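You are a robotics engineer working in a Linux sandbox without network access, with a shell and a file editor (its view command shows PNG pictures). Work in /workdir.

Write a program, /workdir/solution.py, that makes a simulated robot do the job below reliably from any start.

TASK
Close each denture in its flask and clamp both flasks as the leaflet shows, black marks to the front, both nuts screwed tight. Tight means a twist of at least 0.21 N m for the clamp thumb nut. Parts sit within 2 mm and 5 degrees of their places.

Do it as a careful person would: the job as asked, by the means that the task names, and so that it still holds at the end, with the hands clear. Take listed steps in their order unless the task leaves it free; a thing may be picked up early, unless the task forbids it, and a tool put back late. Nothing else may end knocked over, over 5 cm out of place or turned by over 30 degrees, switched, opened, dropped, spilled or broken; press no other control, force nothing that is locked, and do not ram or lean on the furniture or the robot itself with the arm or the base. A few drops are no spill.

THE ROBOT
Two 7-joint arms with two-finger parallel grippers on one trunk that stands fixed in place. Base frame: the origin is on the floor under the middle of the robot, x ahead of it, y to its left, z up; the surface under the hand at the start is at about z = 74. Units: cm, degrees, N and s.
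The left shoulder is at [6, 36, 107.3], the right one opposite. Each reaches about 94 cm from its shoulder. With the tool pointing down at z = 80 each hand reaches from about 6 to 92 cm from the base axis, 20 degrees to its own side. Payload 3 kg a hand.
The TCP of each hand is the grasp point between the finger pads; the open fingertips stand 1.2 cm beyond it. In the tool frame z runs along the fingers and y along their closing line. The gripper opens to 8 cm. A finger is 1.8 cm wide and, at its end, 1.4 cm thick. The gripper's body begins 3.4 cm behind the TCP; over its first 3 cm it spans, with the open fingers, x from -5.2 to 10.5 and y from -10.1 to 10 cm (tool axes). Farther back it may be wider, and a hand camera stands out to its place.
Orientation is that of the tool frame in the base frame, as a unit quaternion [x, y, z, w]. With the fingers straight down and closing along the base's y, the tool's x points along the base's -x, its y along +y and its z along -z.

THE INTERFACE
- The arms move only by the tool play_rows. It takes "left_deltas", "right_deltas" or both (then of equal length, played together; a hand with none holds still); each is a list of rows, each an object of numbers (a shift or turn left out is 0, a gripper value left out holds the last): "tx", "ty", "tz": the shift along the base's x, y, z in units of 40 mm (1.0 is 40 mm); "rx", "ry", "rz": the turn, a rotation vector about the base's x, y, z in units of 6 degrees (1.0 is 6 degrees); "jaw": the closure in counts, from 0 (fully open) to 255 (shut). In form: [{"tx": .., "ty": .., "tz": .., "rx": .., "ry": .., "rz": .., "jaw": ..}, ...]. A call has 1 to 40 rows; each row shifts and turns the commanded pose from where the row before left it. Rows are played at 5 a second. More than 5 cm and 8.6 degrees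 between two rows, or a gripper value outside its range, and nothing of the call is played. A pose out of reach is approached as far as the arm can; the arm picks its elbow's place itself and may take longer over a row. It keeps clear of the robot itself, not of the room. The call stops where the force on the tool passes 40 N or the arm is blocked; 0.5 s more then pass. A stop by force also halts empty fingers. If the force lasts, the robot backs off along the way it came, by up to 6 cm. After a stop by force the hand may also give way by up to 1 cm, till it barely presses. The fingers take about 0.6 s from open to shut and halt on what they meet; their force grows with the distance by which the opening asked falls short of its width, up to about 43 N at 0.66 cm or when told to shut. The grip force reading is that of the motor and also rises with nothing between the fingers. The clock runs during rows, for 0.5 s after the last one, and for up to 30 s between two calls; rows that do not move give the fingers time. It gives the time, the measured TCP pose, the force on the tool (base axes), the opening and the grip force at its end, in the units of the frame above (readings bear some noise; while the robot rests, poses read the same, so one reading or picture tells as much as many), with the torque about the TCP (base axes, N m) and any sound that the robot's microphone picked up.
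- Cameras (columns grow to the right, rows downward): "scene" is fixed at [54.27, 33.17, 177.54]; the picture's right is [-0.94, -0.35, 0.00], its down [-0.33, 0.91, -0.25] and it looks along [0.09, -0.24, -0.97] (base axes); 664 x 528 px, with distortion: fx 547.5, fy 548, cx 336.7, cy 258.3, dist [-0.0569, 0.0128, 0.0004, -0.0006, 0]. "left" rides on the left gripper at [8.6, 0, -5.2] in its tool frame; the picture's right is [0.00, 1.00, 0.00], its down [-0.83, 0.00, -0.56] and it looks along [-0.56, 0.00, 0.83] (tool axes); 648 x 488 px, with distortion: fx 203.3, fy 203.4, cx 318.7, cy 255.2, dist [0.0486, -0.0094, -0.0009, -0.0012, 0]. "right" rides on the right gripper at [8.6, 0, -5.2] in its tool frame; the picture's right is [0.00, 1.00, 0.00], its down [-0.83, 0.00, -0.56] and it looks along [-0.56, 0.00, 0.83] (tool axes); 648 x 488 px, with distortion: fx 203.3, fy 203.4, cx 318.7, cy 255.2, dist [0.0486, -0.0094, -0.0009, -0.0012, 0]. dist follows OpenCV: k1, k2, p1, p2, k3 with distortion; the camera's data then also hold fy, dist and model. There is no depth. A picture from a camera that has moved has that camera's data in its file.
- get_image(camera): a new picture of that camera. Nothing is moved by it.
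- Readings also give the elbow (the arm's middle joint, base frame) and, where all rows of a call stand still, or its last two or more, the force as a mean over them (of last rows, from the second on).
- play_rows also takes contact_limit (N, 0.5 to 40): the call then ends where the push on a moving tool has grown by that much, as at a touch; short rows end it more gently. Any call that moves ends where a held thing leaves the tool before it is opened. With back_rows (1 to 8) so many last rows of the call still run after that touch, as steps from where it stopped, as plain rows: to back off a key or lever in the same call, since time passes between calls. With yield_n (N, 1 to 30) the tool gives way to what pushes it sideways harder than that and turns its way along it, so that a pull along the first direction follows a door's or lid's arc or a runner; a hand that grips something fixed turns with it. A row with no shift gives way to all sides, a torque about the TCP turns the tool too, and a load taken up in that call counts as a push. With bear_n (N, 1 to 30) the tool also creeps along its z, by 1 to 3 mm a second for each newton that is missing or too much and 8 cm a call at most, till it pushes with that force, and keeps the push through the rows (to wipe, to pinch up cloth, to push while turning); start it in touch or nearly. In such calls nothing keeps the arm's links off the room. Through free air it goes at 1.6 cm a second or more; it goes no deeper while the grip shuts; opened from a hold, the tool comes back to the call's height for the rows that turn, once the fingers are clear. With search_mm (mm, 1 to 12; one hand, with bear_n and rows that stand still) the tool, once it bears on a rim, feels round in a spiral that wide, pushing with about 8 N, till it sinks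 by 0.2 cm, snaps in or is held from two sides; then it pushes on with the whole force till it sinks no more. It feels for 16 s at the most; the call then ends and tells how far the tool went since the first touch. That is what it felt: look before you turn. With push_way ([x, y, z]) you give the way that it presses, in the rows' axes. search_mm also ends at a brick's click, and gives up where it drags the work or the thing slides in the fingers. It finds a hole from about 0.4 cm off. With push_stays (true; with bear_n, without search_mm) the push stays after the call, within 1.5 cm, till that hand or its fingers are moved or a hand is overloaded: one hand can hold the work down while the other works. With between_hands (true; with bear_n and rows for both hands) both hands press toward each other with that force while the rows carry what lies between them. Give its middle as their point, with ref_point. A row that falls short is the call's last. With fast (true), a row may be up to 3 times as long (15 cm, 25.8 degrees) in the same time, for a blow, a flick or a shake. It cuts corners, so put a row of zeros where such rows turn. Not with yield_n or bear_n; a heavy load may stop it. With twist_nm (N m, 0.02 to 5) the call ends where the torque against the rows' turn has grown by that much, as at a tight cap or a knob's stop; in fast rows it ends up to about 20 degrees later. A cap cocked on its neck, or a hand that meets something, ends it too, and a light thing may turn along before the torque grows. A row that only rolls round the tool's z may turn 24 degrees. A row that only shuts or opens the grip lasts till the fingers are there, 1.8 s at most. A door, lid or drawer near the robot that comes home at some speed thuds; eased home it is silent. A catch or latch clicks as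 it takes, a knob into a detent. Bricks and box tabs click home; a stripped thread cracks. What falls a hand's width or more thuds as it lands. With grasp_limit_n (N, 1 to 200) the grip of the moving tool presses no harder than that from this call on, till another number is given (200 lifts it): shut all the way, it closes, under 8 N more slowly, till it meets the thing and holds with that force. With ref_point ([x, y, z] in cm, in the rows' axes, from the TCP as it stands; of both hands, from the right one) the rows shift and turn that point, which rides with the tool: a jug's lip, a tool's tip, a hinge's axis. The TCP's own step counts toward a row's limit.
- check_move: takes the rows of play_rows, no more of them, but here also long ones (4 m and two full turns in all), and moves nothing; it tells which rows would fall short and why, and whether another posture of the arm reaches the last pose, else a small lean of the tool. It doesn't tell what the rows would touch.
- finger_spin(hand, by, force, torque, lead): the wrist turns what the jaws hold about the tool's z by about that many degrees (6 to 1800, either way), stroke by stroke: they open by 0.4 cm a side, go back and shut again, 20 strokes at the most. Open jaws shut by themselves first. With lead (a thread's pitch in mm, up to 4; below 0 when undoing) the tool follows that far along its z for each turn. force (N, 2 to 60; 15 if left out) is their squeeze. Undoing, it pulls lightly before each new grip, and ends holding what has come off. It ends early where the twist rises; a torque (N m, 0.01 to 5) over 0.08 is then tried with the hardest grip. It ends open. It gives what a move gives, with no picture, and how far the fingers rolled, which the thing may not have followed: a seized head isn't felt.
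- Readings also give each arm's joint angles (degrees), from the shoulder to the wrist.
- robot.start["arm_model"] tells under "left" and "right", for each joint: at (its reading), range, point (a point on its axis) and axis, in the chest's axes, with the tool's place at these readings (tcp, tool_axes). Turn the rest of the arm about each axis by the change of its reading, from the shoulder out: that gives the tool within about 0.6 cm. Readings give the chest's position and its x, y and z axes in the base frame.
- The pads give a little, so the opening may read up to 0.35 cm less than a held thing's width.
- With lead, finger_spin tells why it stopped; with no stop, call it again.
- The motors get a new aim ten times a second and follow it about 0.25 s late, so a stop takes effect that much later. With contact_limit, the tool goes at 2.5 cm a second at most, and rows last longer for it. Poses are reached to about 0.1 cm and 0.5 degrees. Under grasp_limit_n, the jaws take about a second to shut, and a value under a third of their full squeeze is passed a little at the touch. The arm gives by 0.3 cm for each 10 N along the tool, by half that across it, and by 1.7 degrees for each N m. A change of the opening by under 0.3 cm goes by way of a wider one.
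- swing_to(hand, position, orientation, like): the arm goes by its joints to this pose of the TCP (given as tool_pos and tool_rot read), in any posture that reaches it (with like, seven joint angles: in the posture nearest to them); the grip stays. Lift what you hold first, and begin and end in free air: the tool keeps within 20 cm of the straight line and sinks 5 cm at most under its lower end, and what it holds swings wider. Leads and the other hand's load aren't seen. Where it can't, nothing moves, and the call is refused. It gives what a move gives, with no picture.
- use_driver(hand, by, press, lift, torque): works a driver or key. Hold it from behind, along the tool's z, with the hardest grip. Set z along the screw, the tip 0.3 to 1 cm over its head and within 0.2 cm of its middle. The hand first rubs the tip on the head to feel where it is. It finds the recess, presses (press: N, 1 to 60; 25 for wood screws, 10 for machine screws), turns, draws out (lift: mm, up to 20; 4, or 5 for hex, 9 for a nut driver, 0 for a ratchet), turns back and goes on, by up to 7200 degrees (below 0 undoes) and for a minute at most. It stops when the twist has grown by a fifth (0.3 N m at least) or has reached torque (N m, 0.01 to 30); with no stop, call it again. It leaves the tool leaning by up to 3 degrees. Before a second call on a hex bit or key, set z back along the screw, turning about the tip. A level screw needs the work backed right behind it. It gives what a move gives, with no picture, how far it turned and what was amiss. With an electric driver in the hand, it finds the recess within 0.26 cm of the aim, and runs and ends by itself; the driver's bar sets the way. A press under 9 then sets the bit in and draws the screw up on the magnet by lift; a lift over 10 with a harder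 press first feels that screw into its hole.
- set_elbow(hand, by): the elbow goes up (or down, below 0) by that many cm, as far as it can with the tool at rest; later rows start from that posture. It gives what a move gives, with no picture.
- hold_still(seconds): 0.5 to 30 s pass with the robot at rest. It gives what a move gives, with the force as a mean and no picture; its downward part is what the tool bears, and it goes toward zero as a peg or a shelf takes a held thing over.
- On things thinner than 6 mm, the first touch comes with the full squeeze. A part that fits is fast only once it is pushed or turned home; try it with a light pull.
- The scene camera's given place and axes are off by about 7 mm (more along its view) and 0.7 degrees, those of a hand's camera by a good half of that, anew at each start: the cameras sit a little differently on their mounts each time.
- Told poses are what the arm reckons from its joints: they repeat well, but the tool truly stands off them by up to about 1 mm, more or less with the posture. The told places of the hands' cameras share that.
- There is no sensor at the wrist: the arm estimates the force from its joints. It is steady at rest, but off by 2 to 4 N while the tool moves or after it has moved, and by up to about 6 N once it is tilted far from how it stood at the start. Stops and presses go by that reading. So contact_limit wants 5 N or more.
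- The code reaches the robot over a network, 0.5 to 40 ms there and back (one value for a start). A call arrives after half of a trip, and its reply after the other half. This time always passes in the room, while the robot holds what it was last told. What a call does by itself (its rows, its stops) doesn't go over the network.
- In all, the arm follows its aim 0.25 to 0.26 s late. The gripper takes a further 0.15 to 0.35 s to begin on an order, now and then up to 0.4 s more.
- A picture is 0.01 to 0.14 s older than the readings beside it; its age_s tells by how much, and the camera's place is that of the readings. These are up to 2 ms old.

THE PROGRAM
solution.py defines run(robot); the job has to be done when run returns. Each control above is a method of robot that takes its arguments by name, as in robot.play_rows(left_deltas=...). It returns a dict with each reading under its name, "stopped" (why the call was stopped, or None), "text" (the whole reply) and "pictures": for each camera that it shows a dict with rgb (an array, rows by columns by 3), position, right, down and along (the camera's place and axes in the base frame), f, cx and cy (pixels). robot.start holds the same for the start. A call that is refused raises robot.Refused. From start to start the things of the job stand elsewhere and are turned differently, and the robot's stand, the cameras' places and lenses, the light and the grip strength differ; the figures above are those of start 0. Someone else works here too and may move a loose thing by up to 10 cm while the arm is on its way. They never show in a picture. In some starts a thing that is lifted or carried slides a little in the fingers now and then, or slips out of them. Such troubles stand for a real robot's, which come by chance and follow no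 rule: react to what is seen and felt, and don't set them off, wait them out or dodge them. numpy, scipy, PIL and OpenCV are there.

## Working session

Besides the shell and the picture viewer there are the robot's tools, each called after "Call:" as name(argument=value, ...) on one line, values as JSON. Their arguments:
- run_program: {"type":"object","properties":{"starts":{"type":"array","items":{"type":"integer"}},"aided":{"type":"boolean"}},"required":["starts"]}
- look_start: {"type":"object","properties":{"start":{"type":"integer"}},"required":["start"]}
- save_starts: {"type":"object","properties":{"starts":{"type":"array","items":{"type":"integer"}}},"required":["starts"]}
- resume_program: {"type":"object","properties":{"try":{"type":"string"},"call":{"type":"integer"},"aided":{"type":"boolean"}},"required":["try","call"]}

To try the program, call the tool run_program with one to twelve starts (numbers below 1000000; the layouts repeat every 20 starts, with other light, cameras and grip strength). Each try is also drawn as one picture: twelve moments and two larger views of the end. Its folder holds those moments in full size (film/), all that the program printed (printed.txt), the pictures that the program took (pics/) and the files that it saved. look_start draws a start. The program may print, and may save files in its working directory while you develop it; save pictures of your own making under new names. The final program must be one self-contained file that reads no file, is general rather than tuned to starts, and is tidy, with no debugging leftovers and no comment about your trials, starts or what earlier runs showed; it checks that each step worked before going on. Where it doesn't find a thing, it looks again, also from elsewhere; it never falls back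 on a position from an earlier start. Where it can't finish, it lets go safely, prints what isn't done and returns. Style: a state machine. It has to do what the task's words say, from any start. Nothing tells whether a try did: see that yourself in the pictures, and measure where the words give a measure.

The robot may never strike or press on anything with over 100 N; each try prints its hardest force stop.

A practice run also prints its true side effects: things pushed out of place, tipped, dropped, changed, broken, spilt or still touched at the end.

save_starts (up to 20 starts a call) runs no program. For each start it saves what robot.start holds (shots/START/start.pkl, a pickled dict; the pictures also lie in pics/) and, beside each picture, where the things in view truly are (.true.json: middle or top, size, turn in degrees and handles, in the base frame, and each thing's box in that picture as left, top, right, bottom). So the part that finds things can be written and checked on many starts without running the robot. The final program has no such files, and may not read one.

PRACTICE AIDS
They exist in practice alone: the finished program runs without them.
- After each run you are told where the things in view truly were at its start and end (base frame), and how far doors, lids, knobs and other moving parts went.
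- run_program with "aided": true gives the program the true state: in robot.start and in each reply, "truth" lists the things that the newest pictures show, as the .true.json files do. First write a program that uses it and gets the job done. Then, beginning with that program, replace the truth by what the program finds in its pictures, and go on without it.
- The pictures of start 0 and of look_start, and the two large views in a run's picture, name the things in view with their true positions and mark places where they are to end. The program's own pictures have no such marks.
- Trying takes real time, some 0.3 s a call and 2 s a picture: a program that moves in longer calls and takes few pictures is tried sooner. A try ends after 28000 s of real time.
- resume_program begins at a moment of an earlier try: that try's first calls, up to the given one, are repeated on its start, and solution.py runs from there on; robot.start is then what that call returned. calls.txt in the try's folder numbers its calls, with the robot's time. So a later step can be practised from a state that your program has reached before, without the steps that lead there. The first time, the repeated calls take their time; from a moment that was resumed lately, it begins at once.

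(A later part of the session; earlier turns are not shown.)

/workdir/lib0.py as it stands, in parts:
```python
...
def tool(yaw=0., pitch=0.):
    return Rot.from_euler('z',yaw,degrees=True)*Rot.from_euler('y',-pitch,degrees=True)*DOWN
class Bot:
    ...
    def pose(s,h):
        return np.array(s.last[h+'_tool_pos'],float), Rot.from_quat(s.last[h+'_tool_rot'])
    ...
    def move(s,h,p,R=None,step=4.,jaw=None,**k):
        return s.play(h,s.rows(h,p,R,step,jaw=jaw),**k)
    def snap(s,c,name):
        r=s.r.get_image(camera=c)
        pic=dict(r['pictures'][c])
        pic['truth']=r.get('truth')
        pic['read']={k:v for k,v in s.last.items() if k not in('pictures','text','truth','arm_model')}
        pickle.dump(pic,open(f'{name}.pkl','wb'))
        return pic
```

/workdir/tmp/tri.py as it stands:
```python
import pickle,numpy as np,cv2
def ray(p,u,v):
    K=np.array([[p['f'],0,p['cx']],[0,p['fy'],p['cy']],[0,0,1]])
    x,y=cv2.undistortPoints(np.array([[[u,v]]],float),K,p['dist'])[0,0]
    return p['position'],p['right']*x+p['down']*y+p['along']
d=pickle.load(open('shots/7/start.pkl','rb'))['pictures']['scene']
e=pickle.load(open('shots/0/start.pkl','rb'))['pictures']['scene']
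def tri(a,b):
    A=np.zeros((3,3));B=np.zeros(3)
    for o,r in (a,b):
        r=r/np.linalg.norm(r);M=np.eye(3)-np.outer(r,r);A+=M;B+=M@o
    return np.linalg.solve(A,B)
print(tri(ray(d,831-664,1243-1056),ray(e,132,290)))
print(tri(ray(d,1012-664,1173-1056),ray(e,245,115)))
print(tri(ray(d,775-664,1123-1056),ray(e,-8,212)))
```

```bash
cd /workdir; cat >> tmp/tri.py <<'E'
P=pickle.load(open('shots/0/start.pkl','rb'))['pictures']
def pl(a,z):
    o,r=a; return o+r*(z-o[2])/r[2]
print('--')
print(tri(ray(P['right'],321,335),ray(e,245,115)))
print(tri(ray(P['right'],313,458),ray(e,192,58)))
print(pl(ray(e,132,290),74),pl(ray(e,245,115),74))
for z in (90,95,100,105): print(pl(ray(e,-8,212),z),pl(ray(e,145,3),z))
print(pl(ray(d,831-664,1243-1056),74),pl(ray(d,1012-664,1173-1056),74))
E
python3 tmp/tri.py
```

```text
[109.54246207  25.70249315  51.29928956]
[101.00687765 -24.93616209  58.23869304]
[132.44070002  22.93390977  75.63352007]
--
[ 92.15067762 -14.32657606  75.15756743]
[ 98.44695159 -14.351257    95.10305921]
[98.57010964 27.67850767 74.        ] [ 92.41751832 -14.5538915   74.        ]
[120.73943259  24.69478912  90.        ] [114.03991172 -22.83683884  90.        ]
[116.94291485  25.17886559  95.        ] [110.62604882 -19.63791041  95.        ]
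[113.14639711  25.66294207 100.        ] [107.21218591 -16.43898199 100.        ]
[109.34987937  26.14701854 105.        ] [103.79832301 -13.24005357 105.        ]
[98.0181952  21.80989814 74.        ] [ 95.56417814 -23.03041069  74.        ]
```

```bash
cd /workdir; cat lib0.py > solution.py; cat >> solution.py <<'E'
def run(robot):
    b=Bot(robot)
    print(robot.start.keys())
    r=b.move('right',[50,-40,105],tool())
    print(r['text']); print(r.keys(), r['pictures'].keys())
    r=b.move('left',[75,10,105],tool(0,30))
    r=robot.get_image(camera='left'); print(r['text']); print(r.keys())
    b.snap('left','l0')
    for i,p in enumerate([[93,18,103],[92,6,103],[90,-6,103],[87,-6,91],[89,6,91],[90,18,91]]):
        r=b.move('left',p,tool(-8,33))
        print(p,r['left_tool_pos'],r['left_tool_rot'],r['time_s'])
        b.snap('left',f'l{i+1}')
    r=b.move('left',[75,20,105],tool(0,0))
E
```

```text
(no output)
```

Call:
run_program(starts=[0], aided=true)

```text
start 0: the program ran to its end; ended at 16 s after 17 calls; force stops 0; side effects: none; picture: runs/003_start0/film.png
truly, at the start (base frame, cm): brass flask bottom middle [58.7, 28.4, 76.1], turned 161.0 degrees; pink denture middle [73.5, 31.0, 75.6], turned -90.0 degrees; brass flask ring middle [85.4, 32.7, 76.2], turned -175.0 degrees; brass flask cover middle [84.2, 8.5, 75.6], turned -108.0 degrees; silver flask bottom middle [60.5, -10.8, 76.1], turned -93.0 degrees; red denture middle [72.2, -24.7, 75.6], turned -136.0 degrees; silver flask ring middle [56.4, -26.4, 76.2], turned -62.0 degrees; silver flask cover middle [69.8, -10.7, 75.6], turned 100.0 degrees; blue press bar middle [60.1, 5.0, 75.3], turned -37.0 degrees; yellow clamp spring middle [53.2, 19.0, 75.1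], turned 129.0 degrees; yellow clamp spring middle [74.3, 25.6, 75.9], turned -111.0 degrees; clamp thumb nut middle [81.9, -13.5, 75.6], turned -172.0 degrees; clamp thumb nut middle [82.0, -18.5, 75.6], turned -90.0 degrees; grey parts board middle [71.0, 3.5, 75.0], turned -90.0 degrees; flask clamp base middle [74.0, 3.5, 83.0], turned -90.0 degrees; teal t-shirt middle [68.6, -50.0, 78.5], its own corners (two of the hem, then the upper outer ends) [[73.0, -36.4, 74.6], [70.4, -50.0, 74.5], [60.9, -41.4, 74.7], [76.5, -43.0, 74.5]], the middle of its top edge [67.7, -64.0, 75.3], 13% lying open
truly, at the end (base frame, cm): brass flask bottom middle [58.7, 28.4, 76.1], turned 161.0 degrees; pink denture middle [73.5, 31.0, 75.6], turned -90.0 degrees; brass flask ring middle [85.4, 32.7, 76.2], turned -175.0 degrees; brass flask cover middle [84.2, 8.5, 75.6], turned -108.0 degrees; silver flask bottom middle [60.5, -10.8, 76.1], turned -93.0 degrees; red denture middle [72.2, -24.7, 75.6], turned -136.0 degrees; silver flask ring middle [56.4, -26.4, 76.2], turned -62.0 degrees; silver flask cover middle [69.8, -10.7, 75.6], turned 100.0 degrees; blue press bar middle [60.1, 5.0, 75.3], turned -37.0 degrees; yellow clamp spring middle [53.2, 19.0, 75.1], turned 129.0 degrees; yellow clamp spring middle [74.3, 25.6, 75.9], turned -111.0 degrees; clamp thumb nut middle [81.9, -13.5, 75.6], turned -172.0 degrees; clamp thumb nut middle [82.0, -18.5, 75.6], turned -90.0 degrees; flask clamp base middle [74.0, 3.5, 83.0], turned -90.0 degrees; teal t-shirt middle [68.6, -50.0, 78.5], its own corners (two of the hem, then the upper outer ends) [[73.0, -36.4, 74.6], [70.4, -50.0, 74.5], [60.9, -41.4, 74.7], [76.5, -43.0, 74.5]], the middle of its top edge [67.7, -64.0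, 75.3], 13% lying open; grey parts board middle [71.0, 3.5, 75.0], turned -90.0 degrees
dict_keys(['stopped', 'text', 'time_s', 'left_tool_pos', 'left_tool_rot', 'left_contact_force', 'left_moment', 'left_width', 'left_grip_force', 'left_joint angles', 'left_elbow', 'right_tool_pos', 'right_tool_rot', 'right_contact_force', 'right_moment', 'right_width', 'right_grip_force', 'right_joint angles', 'right_elbow', 'chest position', 'chest axes', 'truth', 'pictures', 'arm_model'])
time_s: 1.9
left_tool_pos: [50.88, 21.66, 106.61]
left_tool_rot: [0.001, 1.0, 0.0, 0.0]
left_contact_force: [-0.6, 0.1, 0.7]
left_moment: [0.16, -0.18, 0.1]
left_width: 8.0
left_grip_force: 0.1
left_joint angles: [10.8, -12.8, 6.7, 133.6, 1.7, 59.1, 16.4]
left_elbow: [6.81, 34.9, 139.9]
right_tool_pos: [50.0, -39.96, 105.07]
right_tool_rot: [-0.001, 1.0, 0.002, 0.0]
right_contact_force: [1.1, 2.5, -0.6]
right_moment: [-0.14, 0.33, 0.08]
right_width: 8.0
right_grip_force: 0.0
right_joint angles: [4.1, -17.1, -9.0, 140.1, -2.9, 56.8, -3.0]
right_elbow: [4.59, -37.4, 139.9]
right joints allow a turn about the tool's z of: [130.0, -250.0]
chest position: [0.02, 0.01, 107.28]
chest axes: [[1.0, -0.0001, -0.0001], [0.0001, 1.0, -0.0002], [0.0001, 0.0002, 1.0]]
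dict_keys(['stopped', 'text', 'time_s', 'left_tool_pos', 'left_tool_rot', 'left_contact_force', 'left_moment', 'left_width', 'left_grip_force', 'left_joint angles', 'left_elbow', 'right_tool_pos', 'right_tool_rot', 'right_contact_force', 'right_moment', 'right_width', 'right_grip_force', 'right_joint angles', 'right_elbow', "right joints allow a turn about the tool's z of", 'chest position', 'chest axes', 'truth', 'pictures']) dict_keys([])
taken
dict_keys(['stopped', 'text', 'taken', 'truth', 'pictures'])
[93, 18, 103] [92.96, 17.84, 103.05] [0.068, 0.956, -0.018, 0.284] 6.9
[92, 6, 103] [92.19, 10.07, 102.77] [0.068, 0.956, -0.019, 0.283] 8.9
[90, -6, 103] [91.85, 9.09, 102.91] [0.068, 0.956, -0.019, 0.284] 9.6
[87, -6, 91] [88.51, -0.66, 95.15] [0.065, 0.956, -0.023, 0.286] 11.3
[89, 6, 91] [88.97, 6.06, 90.91] [0.067, 0.956, -0.019, 0.284] 12.6
[90, 18, 91] [89.96, 18.07, 91.08] [0.066, 0.957, -0.019, 0.281] 13.9
```

```bash
cd /workdir; ls -R runs/003_start0; cat runs/003_start0/calls.txt; cat > tmp/v.py <<'E'
import pickle,sys,cv2,numpy as np
# v.py out scale cols files...
out,sc,cols=sys.argv[1],float(sys.argv[2]),int(sys.argv[3])
ims=[]
for f in sys.argv[4:]:
    im=pickle.load(open(f,'rb'))['rgb'][:,:,::-1] if f.endswith('pkl') else cv2.imread(f)
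    im=cv2.resize(im,None,fx=sc,fy=sc,interpolation=cv2.INTER_CUBIC if sc>1 else cv2.INTER_AREA)
    cv2.putText(im,f.split('/')[-1],(5,15),0,.5,(0,0,255),1)
    ims.append(im)
H=max(i.shape[0] for i in ims);W=max(i.shape[1] for i in ims)
ims=[cv2.copyMakeBorder(i,0,H-i.shape[0],0,W-i.shape[1],0) for i in ims]
while len(ims)%cols: ims.append(ims[0]*0)
cv2.imwrite(out,np.vstack([np.hstack(ims[i:i+cols]) for i in range(0,len(ims),cols)]))
E
python3 tmp/v.py tmp/a.png 1 3 runs/003_start0/l[1-6].pkl
```

```text
runs/003_start0:
calls.txt
film
film.png
l0.pkl
l1.pkl
l2.pkl
l3.pkl
l4.pkl
l5.pkl
l6.pkl
pics
printed.txt
solution.py

runs/003_start0/film:
00_0s.png
01_0s.png
02_7s.png
03_7s.png
04_7s.png
05_7s.png
06_13s.png
07_13s.png
08_13s.png
09_13s.png
10_16s.png
11_16s.png

runs/003_start0/pics:
000_left.json
000_left.png
000_right.json
000_right.png
000_scene.json
000_scene.png
003_left.json
003_left.png
004_left.json
004_left.png
007_left.json
007_left.png
009_left.json
009_left.png
011_left.json
011_left.png
013_left.json
013_left.png
016_left.json
016_left.png
018_left.json
018_left.png
1 1.9 s play_rows
2 4.6 s play_rows
3 4.6 s get_image
4 4.6 s get_image
5 6.9 s play_rows
6 6.9 s get_image
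7 8.9 s play_rows
8 8.9 s get_image
9 9.6 s play_rows
10 9.6 s get_image
11 11.3 s play_rows
12 11.3 s get_image
13 12.6 s play_rows
14 12.6 s get_image
15 13.9 s play_rows
16 13.9 s get_image
17 15.8 s play_rows
```

View /workdir/tmp/a.png

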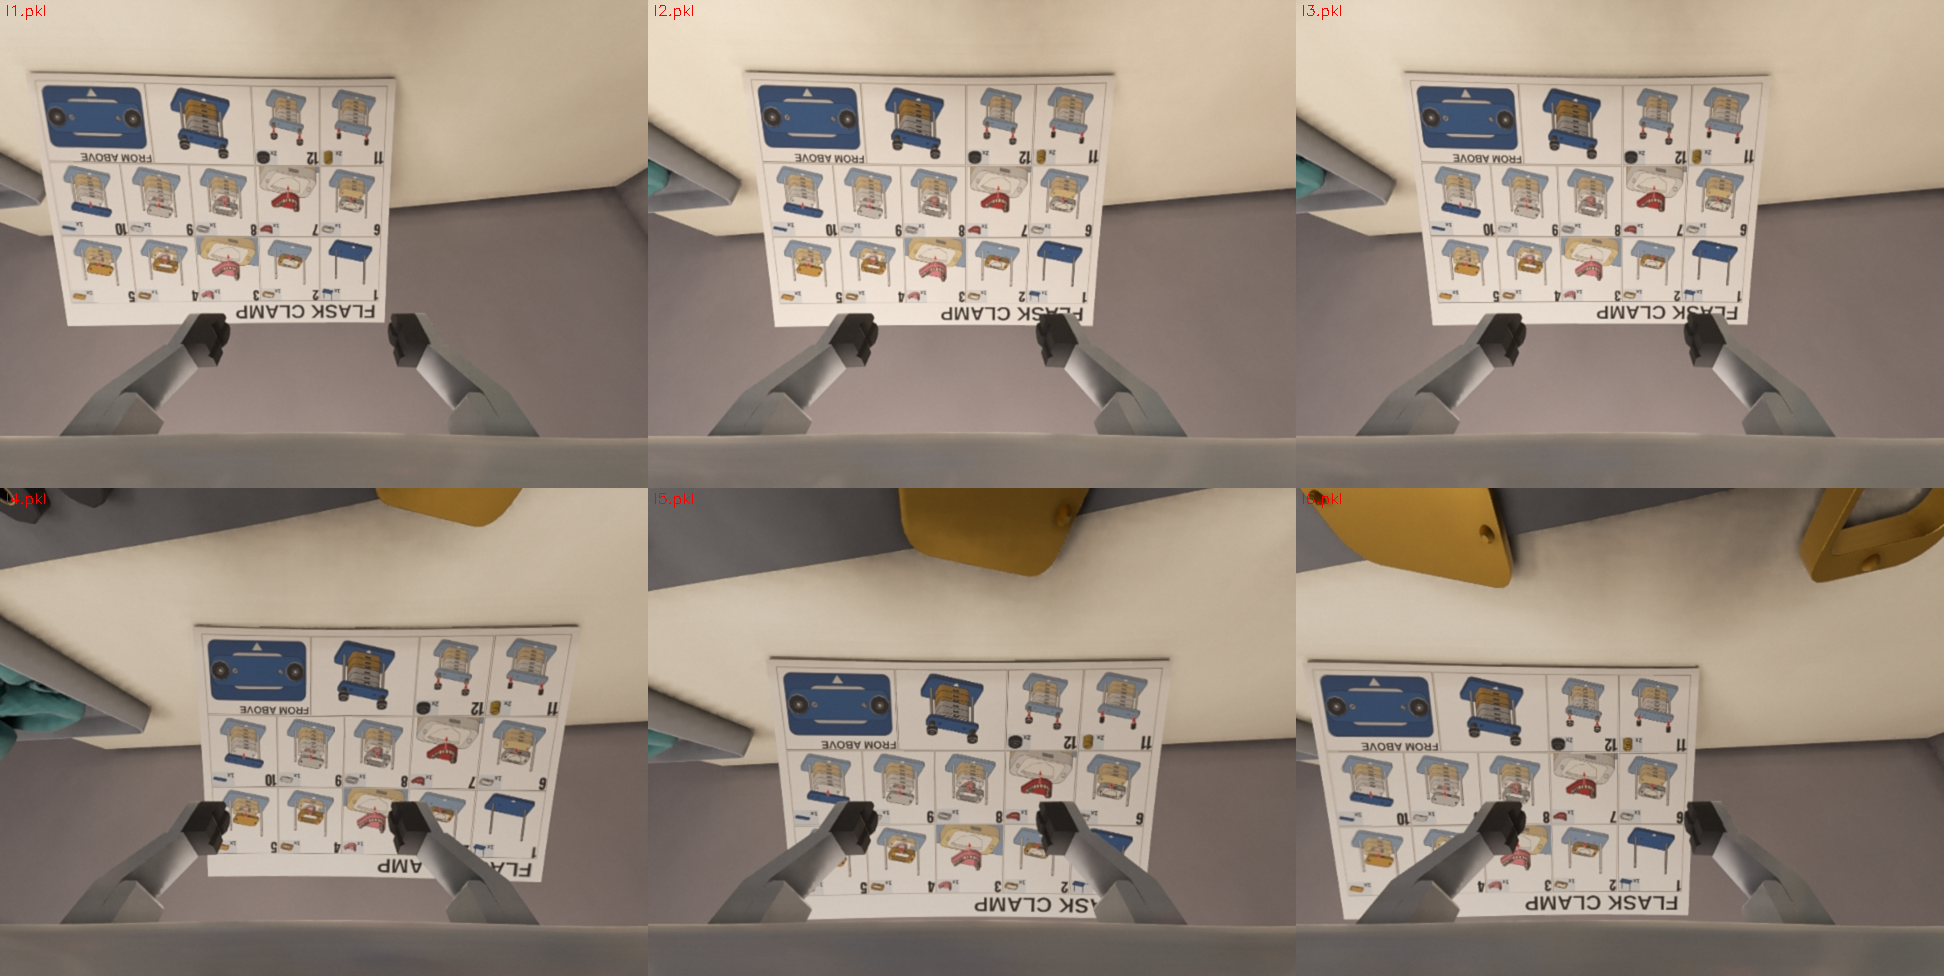

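```bash
cd /workdir; python3 -c "
import pickle,cv2
im=pickle.load(open('runs/003_start0/l4.pkl','rb'))['rgb'][:,:,::-1]
a=im[130:400,190:585][::-1,::-1]
im=pickle.load(open('runs/003_start0/l3.pkl','rb'))['rgb'][:,:,::-1]
b=im[230:310,100:495][::-1,::-1]
import numpy as np
cv2.imwrite('tmp/a.png',cv2.resize(np.vstack([b,a[100:]]),None,fx=4.5,fy=4.5,interpolation=cv2.INTER_LANCZOS4))
"
```

```text
(no output)
```

View /workdir/tmp/a.png

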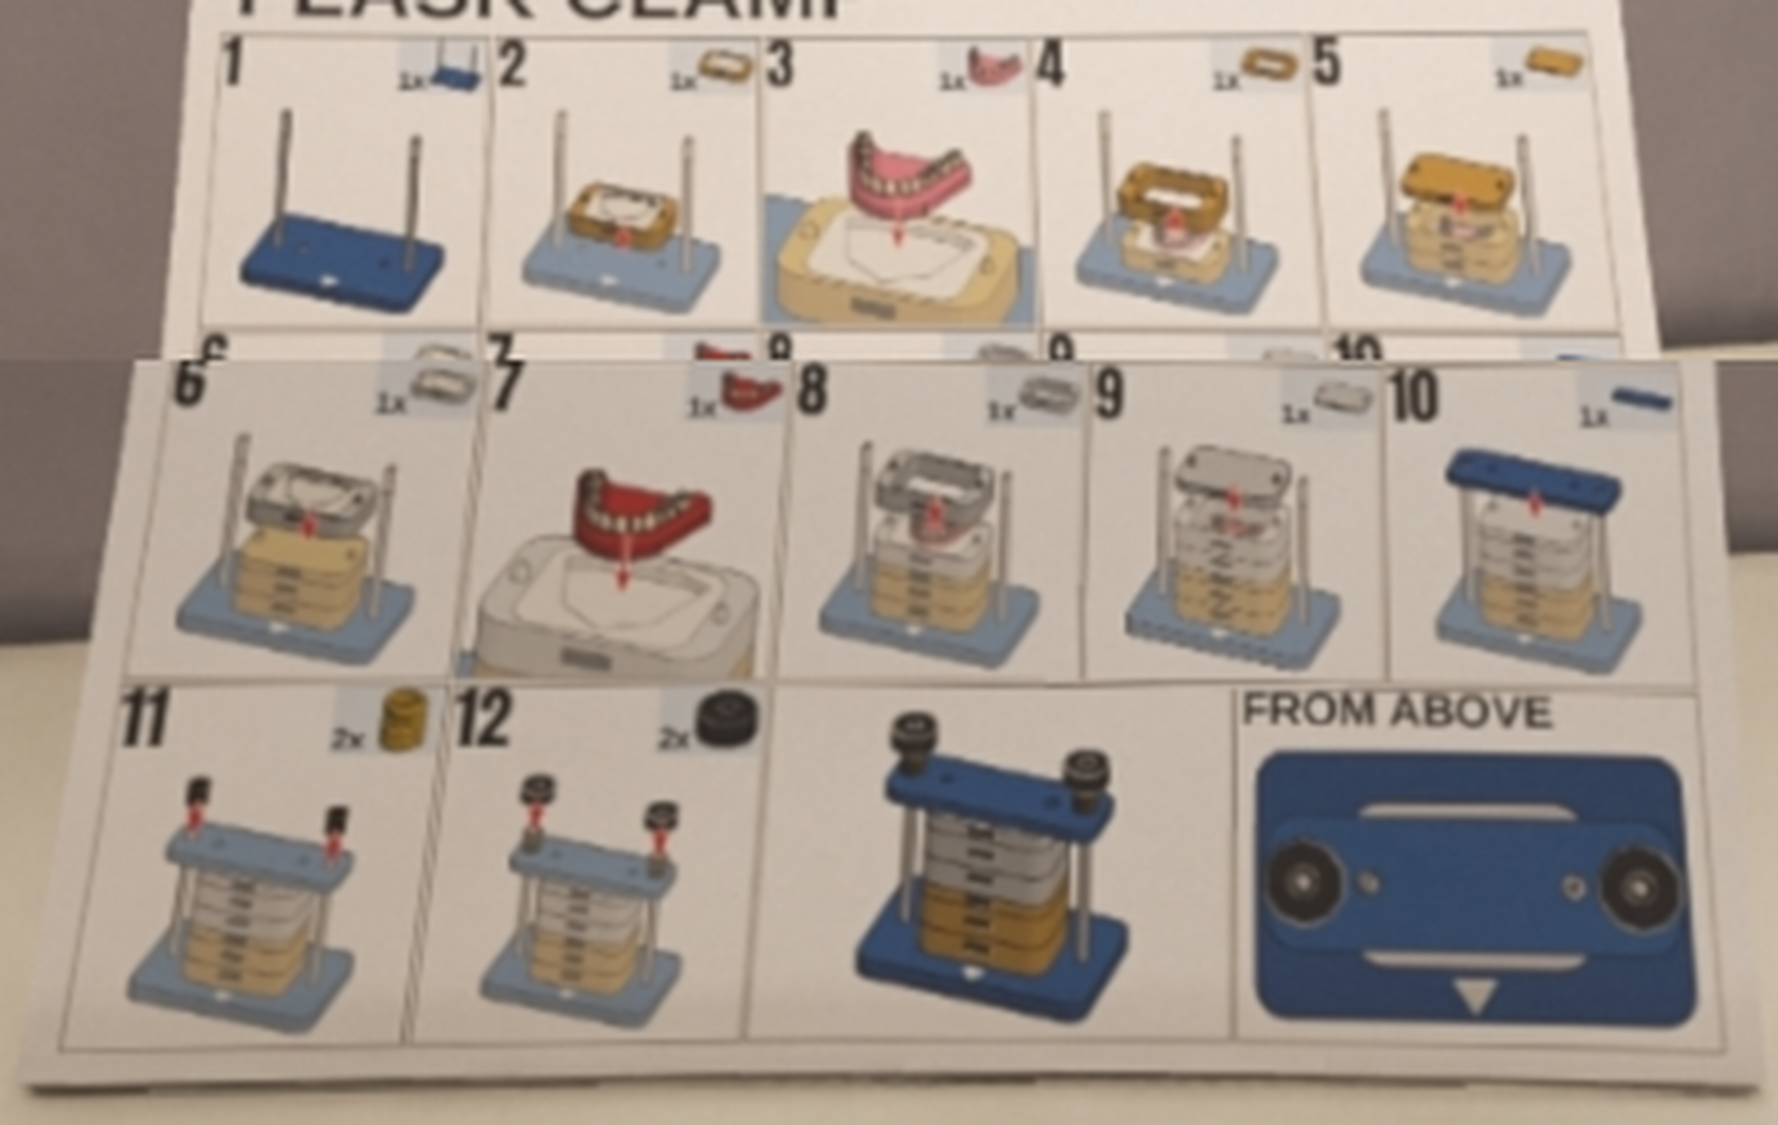

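```bash
cd /workdir; cat lib0.py > solution.py; cat >> solution.py <<'E'
def run(robot):
    b=Bot(robot)
    r=b.move('left',[58,14,108],tool())
    r=b.move('right',[56,-6,115],tool(90,56))
    print(r['text'])
    for i,y in enumerate([0,-45,-90,-135,-180]):
        r=b.move('left',[58,14,108],tool(y))
        print(r['left_tool_pos'],r['left_tool_rot'],r['left_joint angles'],r.get("left joints allow a turn about the tool's z of"))
        b.snap('right',f'r{i}')
        if y==-90: b.snap('scene','s0')
    r=b.move('left',[58,14,108],tool(-90))
    r=b.move('left',[58,10,113],tool(-90,90))
    print(r['text'])
    b.snap('right','r5')
    b.snap('scene','s1')
E
```

```text
(no output)
```

Call:
run_program(starts=[0])

```text
start 0: the program ran to its end; ended at 19 s after 17 calls; force stops 0; side effects: none; picture: runs/004_start0/film.png
truly, at the start (base frame, cm): brass flask bottom middle [58.7, 28.4, 76.1], turned 161.0 degrees; pink denture middle [73.5, 31.0, 75.6], turned -90.0 degrees; brass flask ring middle [85.4, 32.7, 76.2], turned -175.0 degrees; brass flask cover middle [84.2, 8.5, 75.6], turned -108.0 degrees; silver flask bottom middle [60.5, -10.8, 76.1], turned -93.0 degrees; red denture middle [72.2, -24.7, 75.6], turned -136.0 degrees; silver flask ring middle [56.4, -26.4, 76.2], turned -62.0 degrees; silver flask cover middle [69.8, -10.7, 75.6], turned 100.0 degrees; blue press bar middle [60.1, 5.0, 75.3], turned -37.0 degrees; yellow clamp spring middle [53.2, 19.0, 75.1], turned 129.0 degrees; yellow clamp spring middle [74.3, 25.6, 75.9], turned -111.0 degrees; clamp thumb nut middle [81.9, -13.5, 75.6], turned -172.0 degrees; clamp thumb nut middle [82.0, -18.5, 75.6], turned -90.0 degrees; grey parts board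 middle [71.0, 3.5, 75.0], turned -90.0 degrees; flask clamp base middle [74.0, 3.5, 83.0], turned -90.0 degrees; teal t-shirt middle [68.6, -50.0, 78.5], its own corners (two of the hem, then the upper outer ends) [[73.0, -36.4, 74.6], [70.4, -50.0, 74.5], [60.9, -41.4, 74.7], [76.5, -43.0, 74.5]], the middle of its top edge [67.7, -64.0, 75.3], 13% lying open
truly, at the end (base frame, cm): brass flask bottom middle [58.7, 28.4, 76.1], turned 161.0 degrees; pink denture middle [73.5, 31.0, 75.6], turned -90.0 degrees; brass flask ring middle [85.4, 32.7, 76.2], turned -175.0 degrees; brass flask cover middle [84.2, 8.5, 75.6], turned -108.0 degrees; silver flask bottom middle [60.5, -10.8, 76.1], turned -93.0 degrees; red denture middle [72.2, -24.7, 75.6], turned -136.0 degrees; silver flask ring middle [56.4, -26.4, 76.2], turned -62.0 degrees; silver flask cover middle [69.8, -10.7, 75.6], turned 100.0 degrees; blue press bar middle [60.1, 5.0, 75.3], turned -37.0 degrees; yellow clamp spring middle [53.2, 19.0, 75.1], turned 129.0 degrees; yellow clamp spring middle [74.3, 25.6, 75.9], turned -111.0 degrees; clamp thumb nut middle [81.9, -13.5, 75.6], turned -172.0 degrees; clamp thumb nut middle [82.0, -18.5, 75.6], turned -90.0 degrees; flask clamp base middle [74.0, 3.5, 83.0], turned -90.0 degrees; grey parts board middle [71.0, 3.5, 75.0], turned -90.0 degrees
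time_s: 5.0
left_tool_pos: [57.94, 14.11, 108.06]
left_tool_rot: [0.001, 1.0, 0.0, 0.0]
left_contact_force: [-0.8, 0.5, 1.1]
left_moment: [0.02, -0.21, -0.04]
left_width: 8.0
left_grip_force: 0.2
left_joint angles: [12.9, 2.4, 10.1, 114.2, -0.5, 63.4, 23.1]
left_elbow: [14.9, 32.5, 138.51]
right_tool_pos: [56.01, -5.97, 115.1]
right_tool_rot: [0.626, -0.622, -0.332, -0.333]
right_contact_force: [0.1, -0.3, 1.2]
right_moment: [0.22, -0.17, -0.1]
right_width: 8.0
right_grip_force: 0.1
right_joint angles: [26.7, -3.8, -7.7, 121.8, 64.5, 59.8, -105.5]
right_elbow: [11.9, -34.3, 139.4]
right joints allow a turn about the tool's z of: [220.0, -100.0]
chest position: [-0.0, -0.02, 107.28]
chest axes: [[1.0, 0.0, 0.0001], [0.0, 1.0, 0.0001], [-0.0001, -0.0001, 1.0]]
[58.03, 13.94, 107.98] [0.001, 1.0, 0.0, 0.0] [13.0, 2.7, 10.2, 114.0, -0.5, 63.4, 23.3] [230.0, -90.0]
[58.03, 14.05, 107.92] [0.381, 0.925, -0.001, -0.001] [12.0, 2.7, 11.0, 114.1, -0.5, 63.4, -21.6] [180.0, -140.0]
[57.95, 13.92, 107.97] [0.709, 0.705, 0.002, 0.003] [11.2, 2.3, 12.0, 114.5, -0.6, 62.9, -66.8] [140.0, -180.0]
[57.95, 14.0, 108.05] [0.924, 0.383, 0.0, -0.004] [10.4, 2.7, 12.8, 113.8, -0.9, 63.9, -111.3] [90.0, -230.0]
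[58.05, 13.94, 108.04] [1.0, 0.001, 0.0, 0.0] [9.5, 2.7, 13.7, 113.9, -0.7, 63.5, -156.5] [50.0, -270.0]
time_s: 19.2
left_tool_pos: [57.94, 10.02, 113.07]
left_tool_rot: [0.499, 0.501, -0.499, 0.501]
left_contact_force: [-1.3, -0.7, -3.0]
left_moment: [-0.21, -0.15, 0.13]
left_width: 8.0
left_grip_force: 0.0
left_joint angles: [2.9, 5.5, 3.9, 125.7, 94.4, 84.5, -131.6]
left_elbow: [17.19, 34.9, 137.99]
right_tool_pos: [56.03, -5.97, 115.07]
right_tool_rot: [0.624, -0.624, -0.332, -0.333]
right_contact_force: [1.4, 1.1, 1.5]
right_moment: [0.09, 0.15, 0.08]
right_width: 8.0
right_grip_force: 0.0
right_joint angles: [26.7, -3.8, -7.7, 121.9, 64.5, 59.7, -105.4]
right_elbow: [11.9, -34.3, 139.4]
left joints allow a turn about the tool's z of: [70.0, -250.0]
chest position: [0.01, -0.01, 107.28]
chest axes: [[1.0, 0.0, 0.0], [0.0, 1.0, 0.0], [0.0, 0.0, 1.0]]
```

```bash
cd /workdir; python3 -c "
import pickle,cv2,numpy as np
ims=[pickle.load(open(f'runs/004_start0/r{i}.pkl','rb'))['rgb'][::-1,::-1,::-1][130:340,200:420] for i in range(6)]
ims=[cv2.resize(i,None,fx=2.6,fy=2.6,interpolation=cv2.INTER_CUBIC) for i in ims]
cv2.imwrite('tmp/a.png',np.vstack([np.hstack(ims[:3]),np.hstack(ims[3:])]))
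"
```

```text
(no output)
```

View /workdir/tmp/a.png

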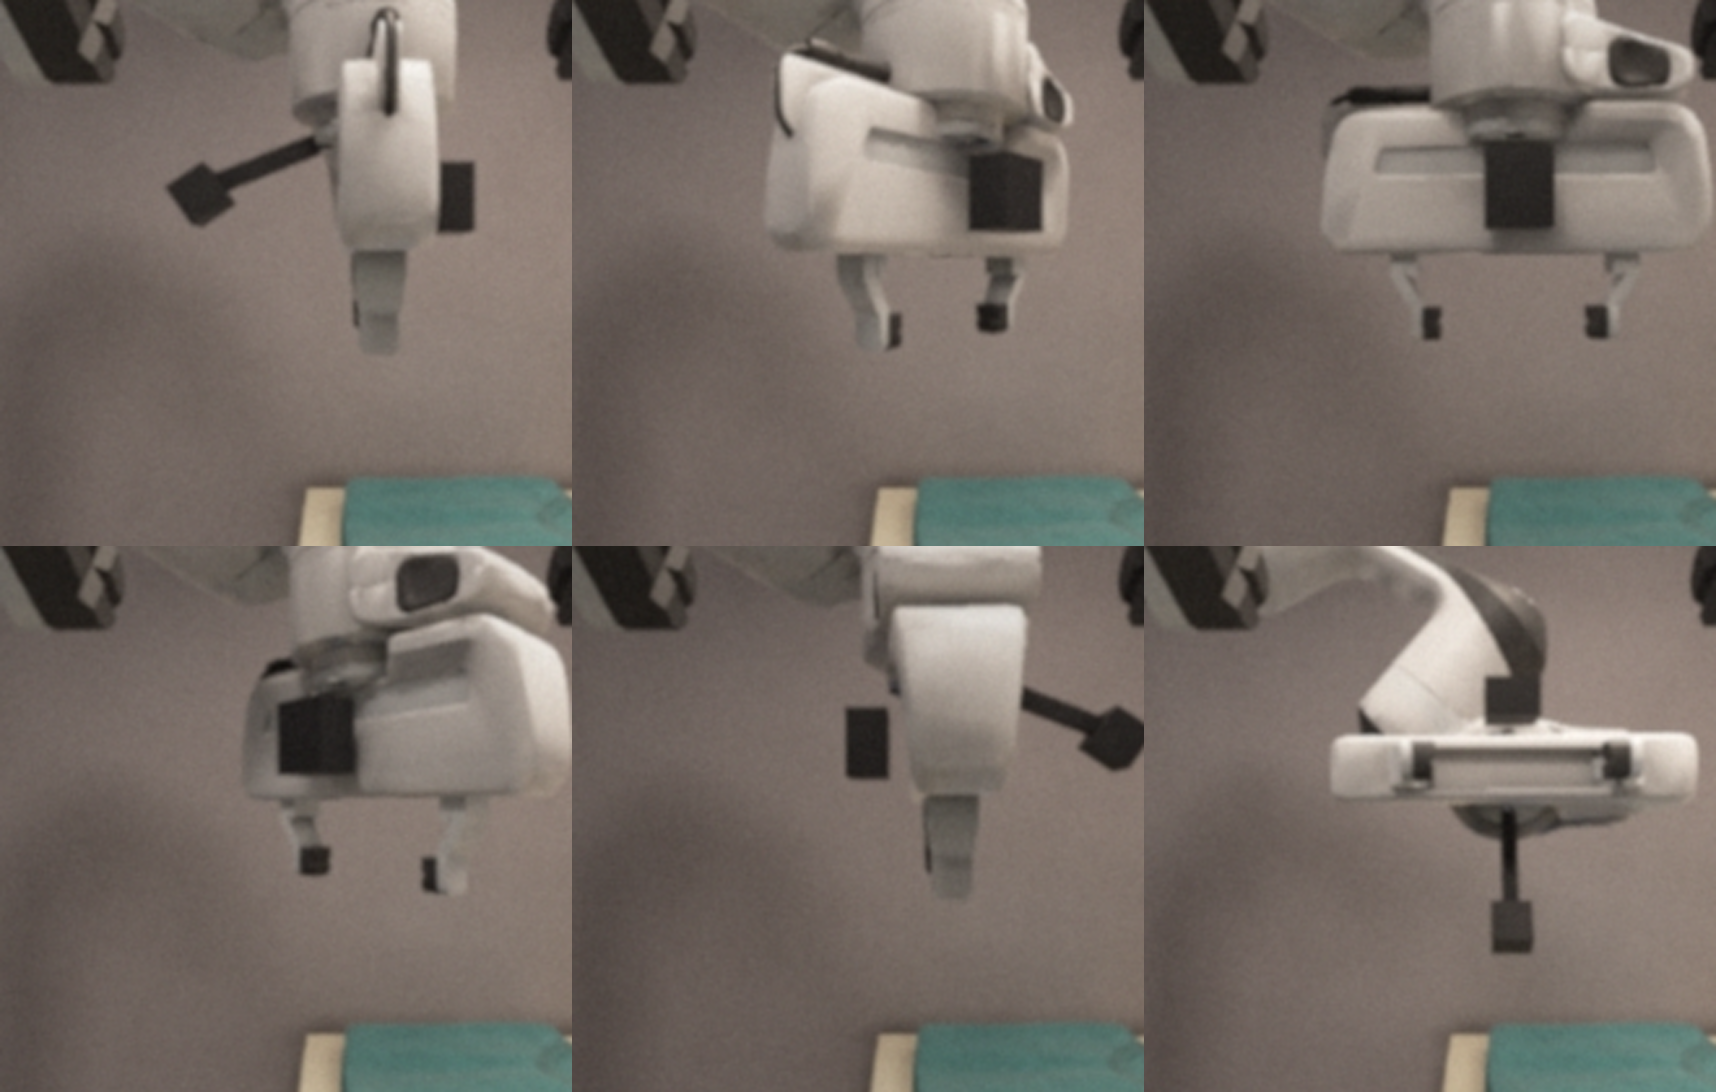

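```bash
cd /workdir; cat lib0.py > solution.py; cat >> solution.py <<'E'
def run(robot):
    b=Bot(robot)
    def go(h,p,y0,y1,pitch=0):
        p0=b.pose(h)[0]
        n=int(np.ceil(abs(y1-y0)/100))or 1
        for i in range(1,n+1):
            b.move(h,p0+(np.array(p)-p0)*i/n,tool(y0+(y1-y0)*i/n,pitch))
    b.move('right',[50,-40,105],tool())
    y=0
    b.move('left',[74,3.5,100],tool())
    for i,a in enumerate([80,0,-90,-180]):
        go('left',[74,3.5,94],y,a); y=a
        b.snap('left',f'base{i}')
    go('left',[65,3.5,96],y,0); y=0
    b.move('left',[65,3.5,84],tool()); b.snap('left','base4')
    b.move('left',[67,3.5,84],tool(0,40)); b.snap('left','base5')
    b.move('left',[69,9.7,93],tool(0,40)); b.snap('left','base6')
    b.move('left',[62,20,96],tool())
    for name,p,a0 in [('bottom',[58.7,28.4,81],71),('dent',[73.5,31,80],90),('ring',[85.4,32.7,81],95),('spring',[74.3,25.6,79.5],90),('cover',[69.8,-10.7,83],-80)]:
        if name=='cover': break
        for i in range(4):
            a=a0-90*i
            if i==0: go('left',[p[0],p[1],92],y,a); y=a
            go('left',p,y,a); y=a
            b.snap('left',f'{name}{i}')
        b.move('left',[p[0],p[1],92])
    go('left',[55,40,105],y,0)
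    y=0
    for name,p,As in [('sbottom',[60.5,-10.8,81],[-3,87,177]),('cover',[69.8,-14.7,81],[-80,10,100,190]),('rdent',[72.2,-24.7,80],[-46,44,134,200]),('nut',[82,-18.5,79],[0,90]),('sring',[56.4,-26.4,81],[-62,28,118,208]),('bar',[58.1,5,84],[-37,53,143])]:
        for i,a in enumerate(As):
            if i==0: go('right',[p[0],p[1],94],y,a); y=a
            go('right',p,y,a); y=a
            b.snap('right',f'{name}{i}')
        b.move('right',[p[0],p[1],94])
E
```

```text
(no output)
```

Call:
run_program(starts=[0], aided=true)

```text
start 0: the program ran to its end; ended at 201 s after 127 calls; force stops 0; side effects: none; picture: runs/005_start0/film.png
truly, at the start (base frame, cm): brass flask bottom middle [58.7, 28.4, 76.1], turned 161.0 degrees; pink denture middle [73.5, 31.0, 75.6], turned -90.0 degrees; brass flask ring middle [85.4, 32.7, 76.2], turned -175.0 degrees; brass flask cover middle [84.2, 8.5, 75.6], turned -108.0 degrees; silver flask bottom middle [60.5, -10.8, 76.1], turned -93.0 degrees; red denture middle [72.2, -24.7, 75.6], turned -136.0 degrees; silver flask ring middle [56.4, -26.4, 76.2], turned -62.0 degrees; silver flask cover middle [69.8, -10.7, 75.6], turned 100.0 degrees; blue press bar middle [60.1, 5.0, 75.3], turned -37.0 degrees; yellow clamp spring middle [53.2, 19.0, 75.1], turned 129.0 degrees; yellow clamp spring middle [74.3, 25.6, 75.9], turned -111.0 degrees; clamp thumb nut middle [81.9, -13.5, 75.6], turned -172.0 degrees; clamp thumb nut middle [82.0, -18.5, 75.6], turned -90.0 degrees; grey parts board middle [71.0, 3.5, 75.0], turned -90.0 degrees; flask clamp base middle [74.0, 3.5, 83.0], turned -90.0 degrees; teal t-shirt middle [68.6, -50.0, 78.5], its own corners (two of the hem,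 then the upper outer ends) [[73.0, -36.4, 74.6], [70.4, -50.0, 74.5], [60.9, -41.4, 74.7], [76.5, -43.0, 74.5]], the middle of its top edge [67.7, -64.0, 75.3], 13% lying open
truly, at the end (base frame, cm): brass flask bottom middle [58.7, 28.4, 76.1], turned 161.0 degrees; pink denture middle [73.5, 31.0, 75.6], turned -90.0 degrees; brass flask ring middle [85.4, 32.7, 76.2], turned -175.0 degrees; brass flask cover middle [84.2, 8.5, 75.6], turned -108.0 degrees; silver flask bottom middle [60.5, -10.8, 76.1], turned -93.0 degrees; red denture middle [72.2, -24.7, 75.6], turned -136.0 degrees; silver flask ring middle [56.4, -26.4, 76.2], turned -62.0 degrees; silver flask cover middle [69.8, -10.7, 75.6], turned 100.0 degrees; blue press bar middle [60.1, 5.0, 75.3], turned -37.0 degrees; yellow clamp spring middle [53.2, 19.0, 75.1], turned 129.0 degrees; yellow clamp spring middle [74.3, 25.6, 75.9], turned -111.0 degrees; clamp thumb nut middle [81.9, -13.5, 75.6], turned -172.0 degrees; clamp thumb nut middle [82.0, -18.5, 75.6], turned -90.0 degrees; grey parts board middle [71.0, 3.5, 75.0], turned -90.0 degrees; flask clamp base middle [74.0, 3.5, 83.0], turned -90.0 degrees; folded teal t-shirt middle [75.2, 55.2, 76.9], turned -89.0 degrees
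```

```bash
cd /workdir; R=runs/005_start0; python3 tmp/v.py tmp/a.png 1 3 $R/base{1,2,4,5,6}.pkl $R/bar1.pkl;  cat > tmp/c.py <<'E'
import pickle,sys,cv2,numpy as np
# c.py out scale cols x0 y0 x1 y1 files...  (crop, turned upright)
out,sc,cols=sys.argv[1],float(sys.argv[2]),int(sys.argv[3])
x0,y0,x1,y1=map(int,sys.argv[4:8])
ims=[]
for f in sys.argv[8:]:
    im=pickle.load(open(f,'rb'))['rgb'][:,:,::-1] if f.endswith('pkl') else cv2.imread(f)
    im=cv2.resize(im[y0:y1,x0:x1][::-1,::-1],None,fx=sc,fy=sc,interpolation=cv2.INTER_CUBIC if sc>1 else cv2.INTER_AREA)
    cv2.putText(im,f.split('/')[-1],(5,15),0,.5,(0,0,255),1)
    ims.append(im)
while len(ims)%cols: ims.append(ims[0]*0)
cv2.imwrite(out,np.vstack([np.hstack(ims[i:i+cols]) for i in range(0,len(ims),cols)]))
E
python3 tmp/c.py tmp/b.png 2 4 210 200 430 350 $R/bottom?.pkl $R/ring?.pkl $R/sring?.pkl $R/sbottom?.pkl $R/cover2.pkl
```

```text
(no output)
```

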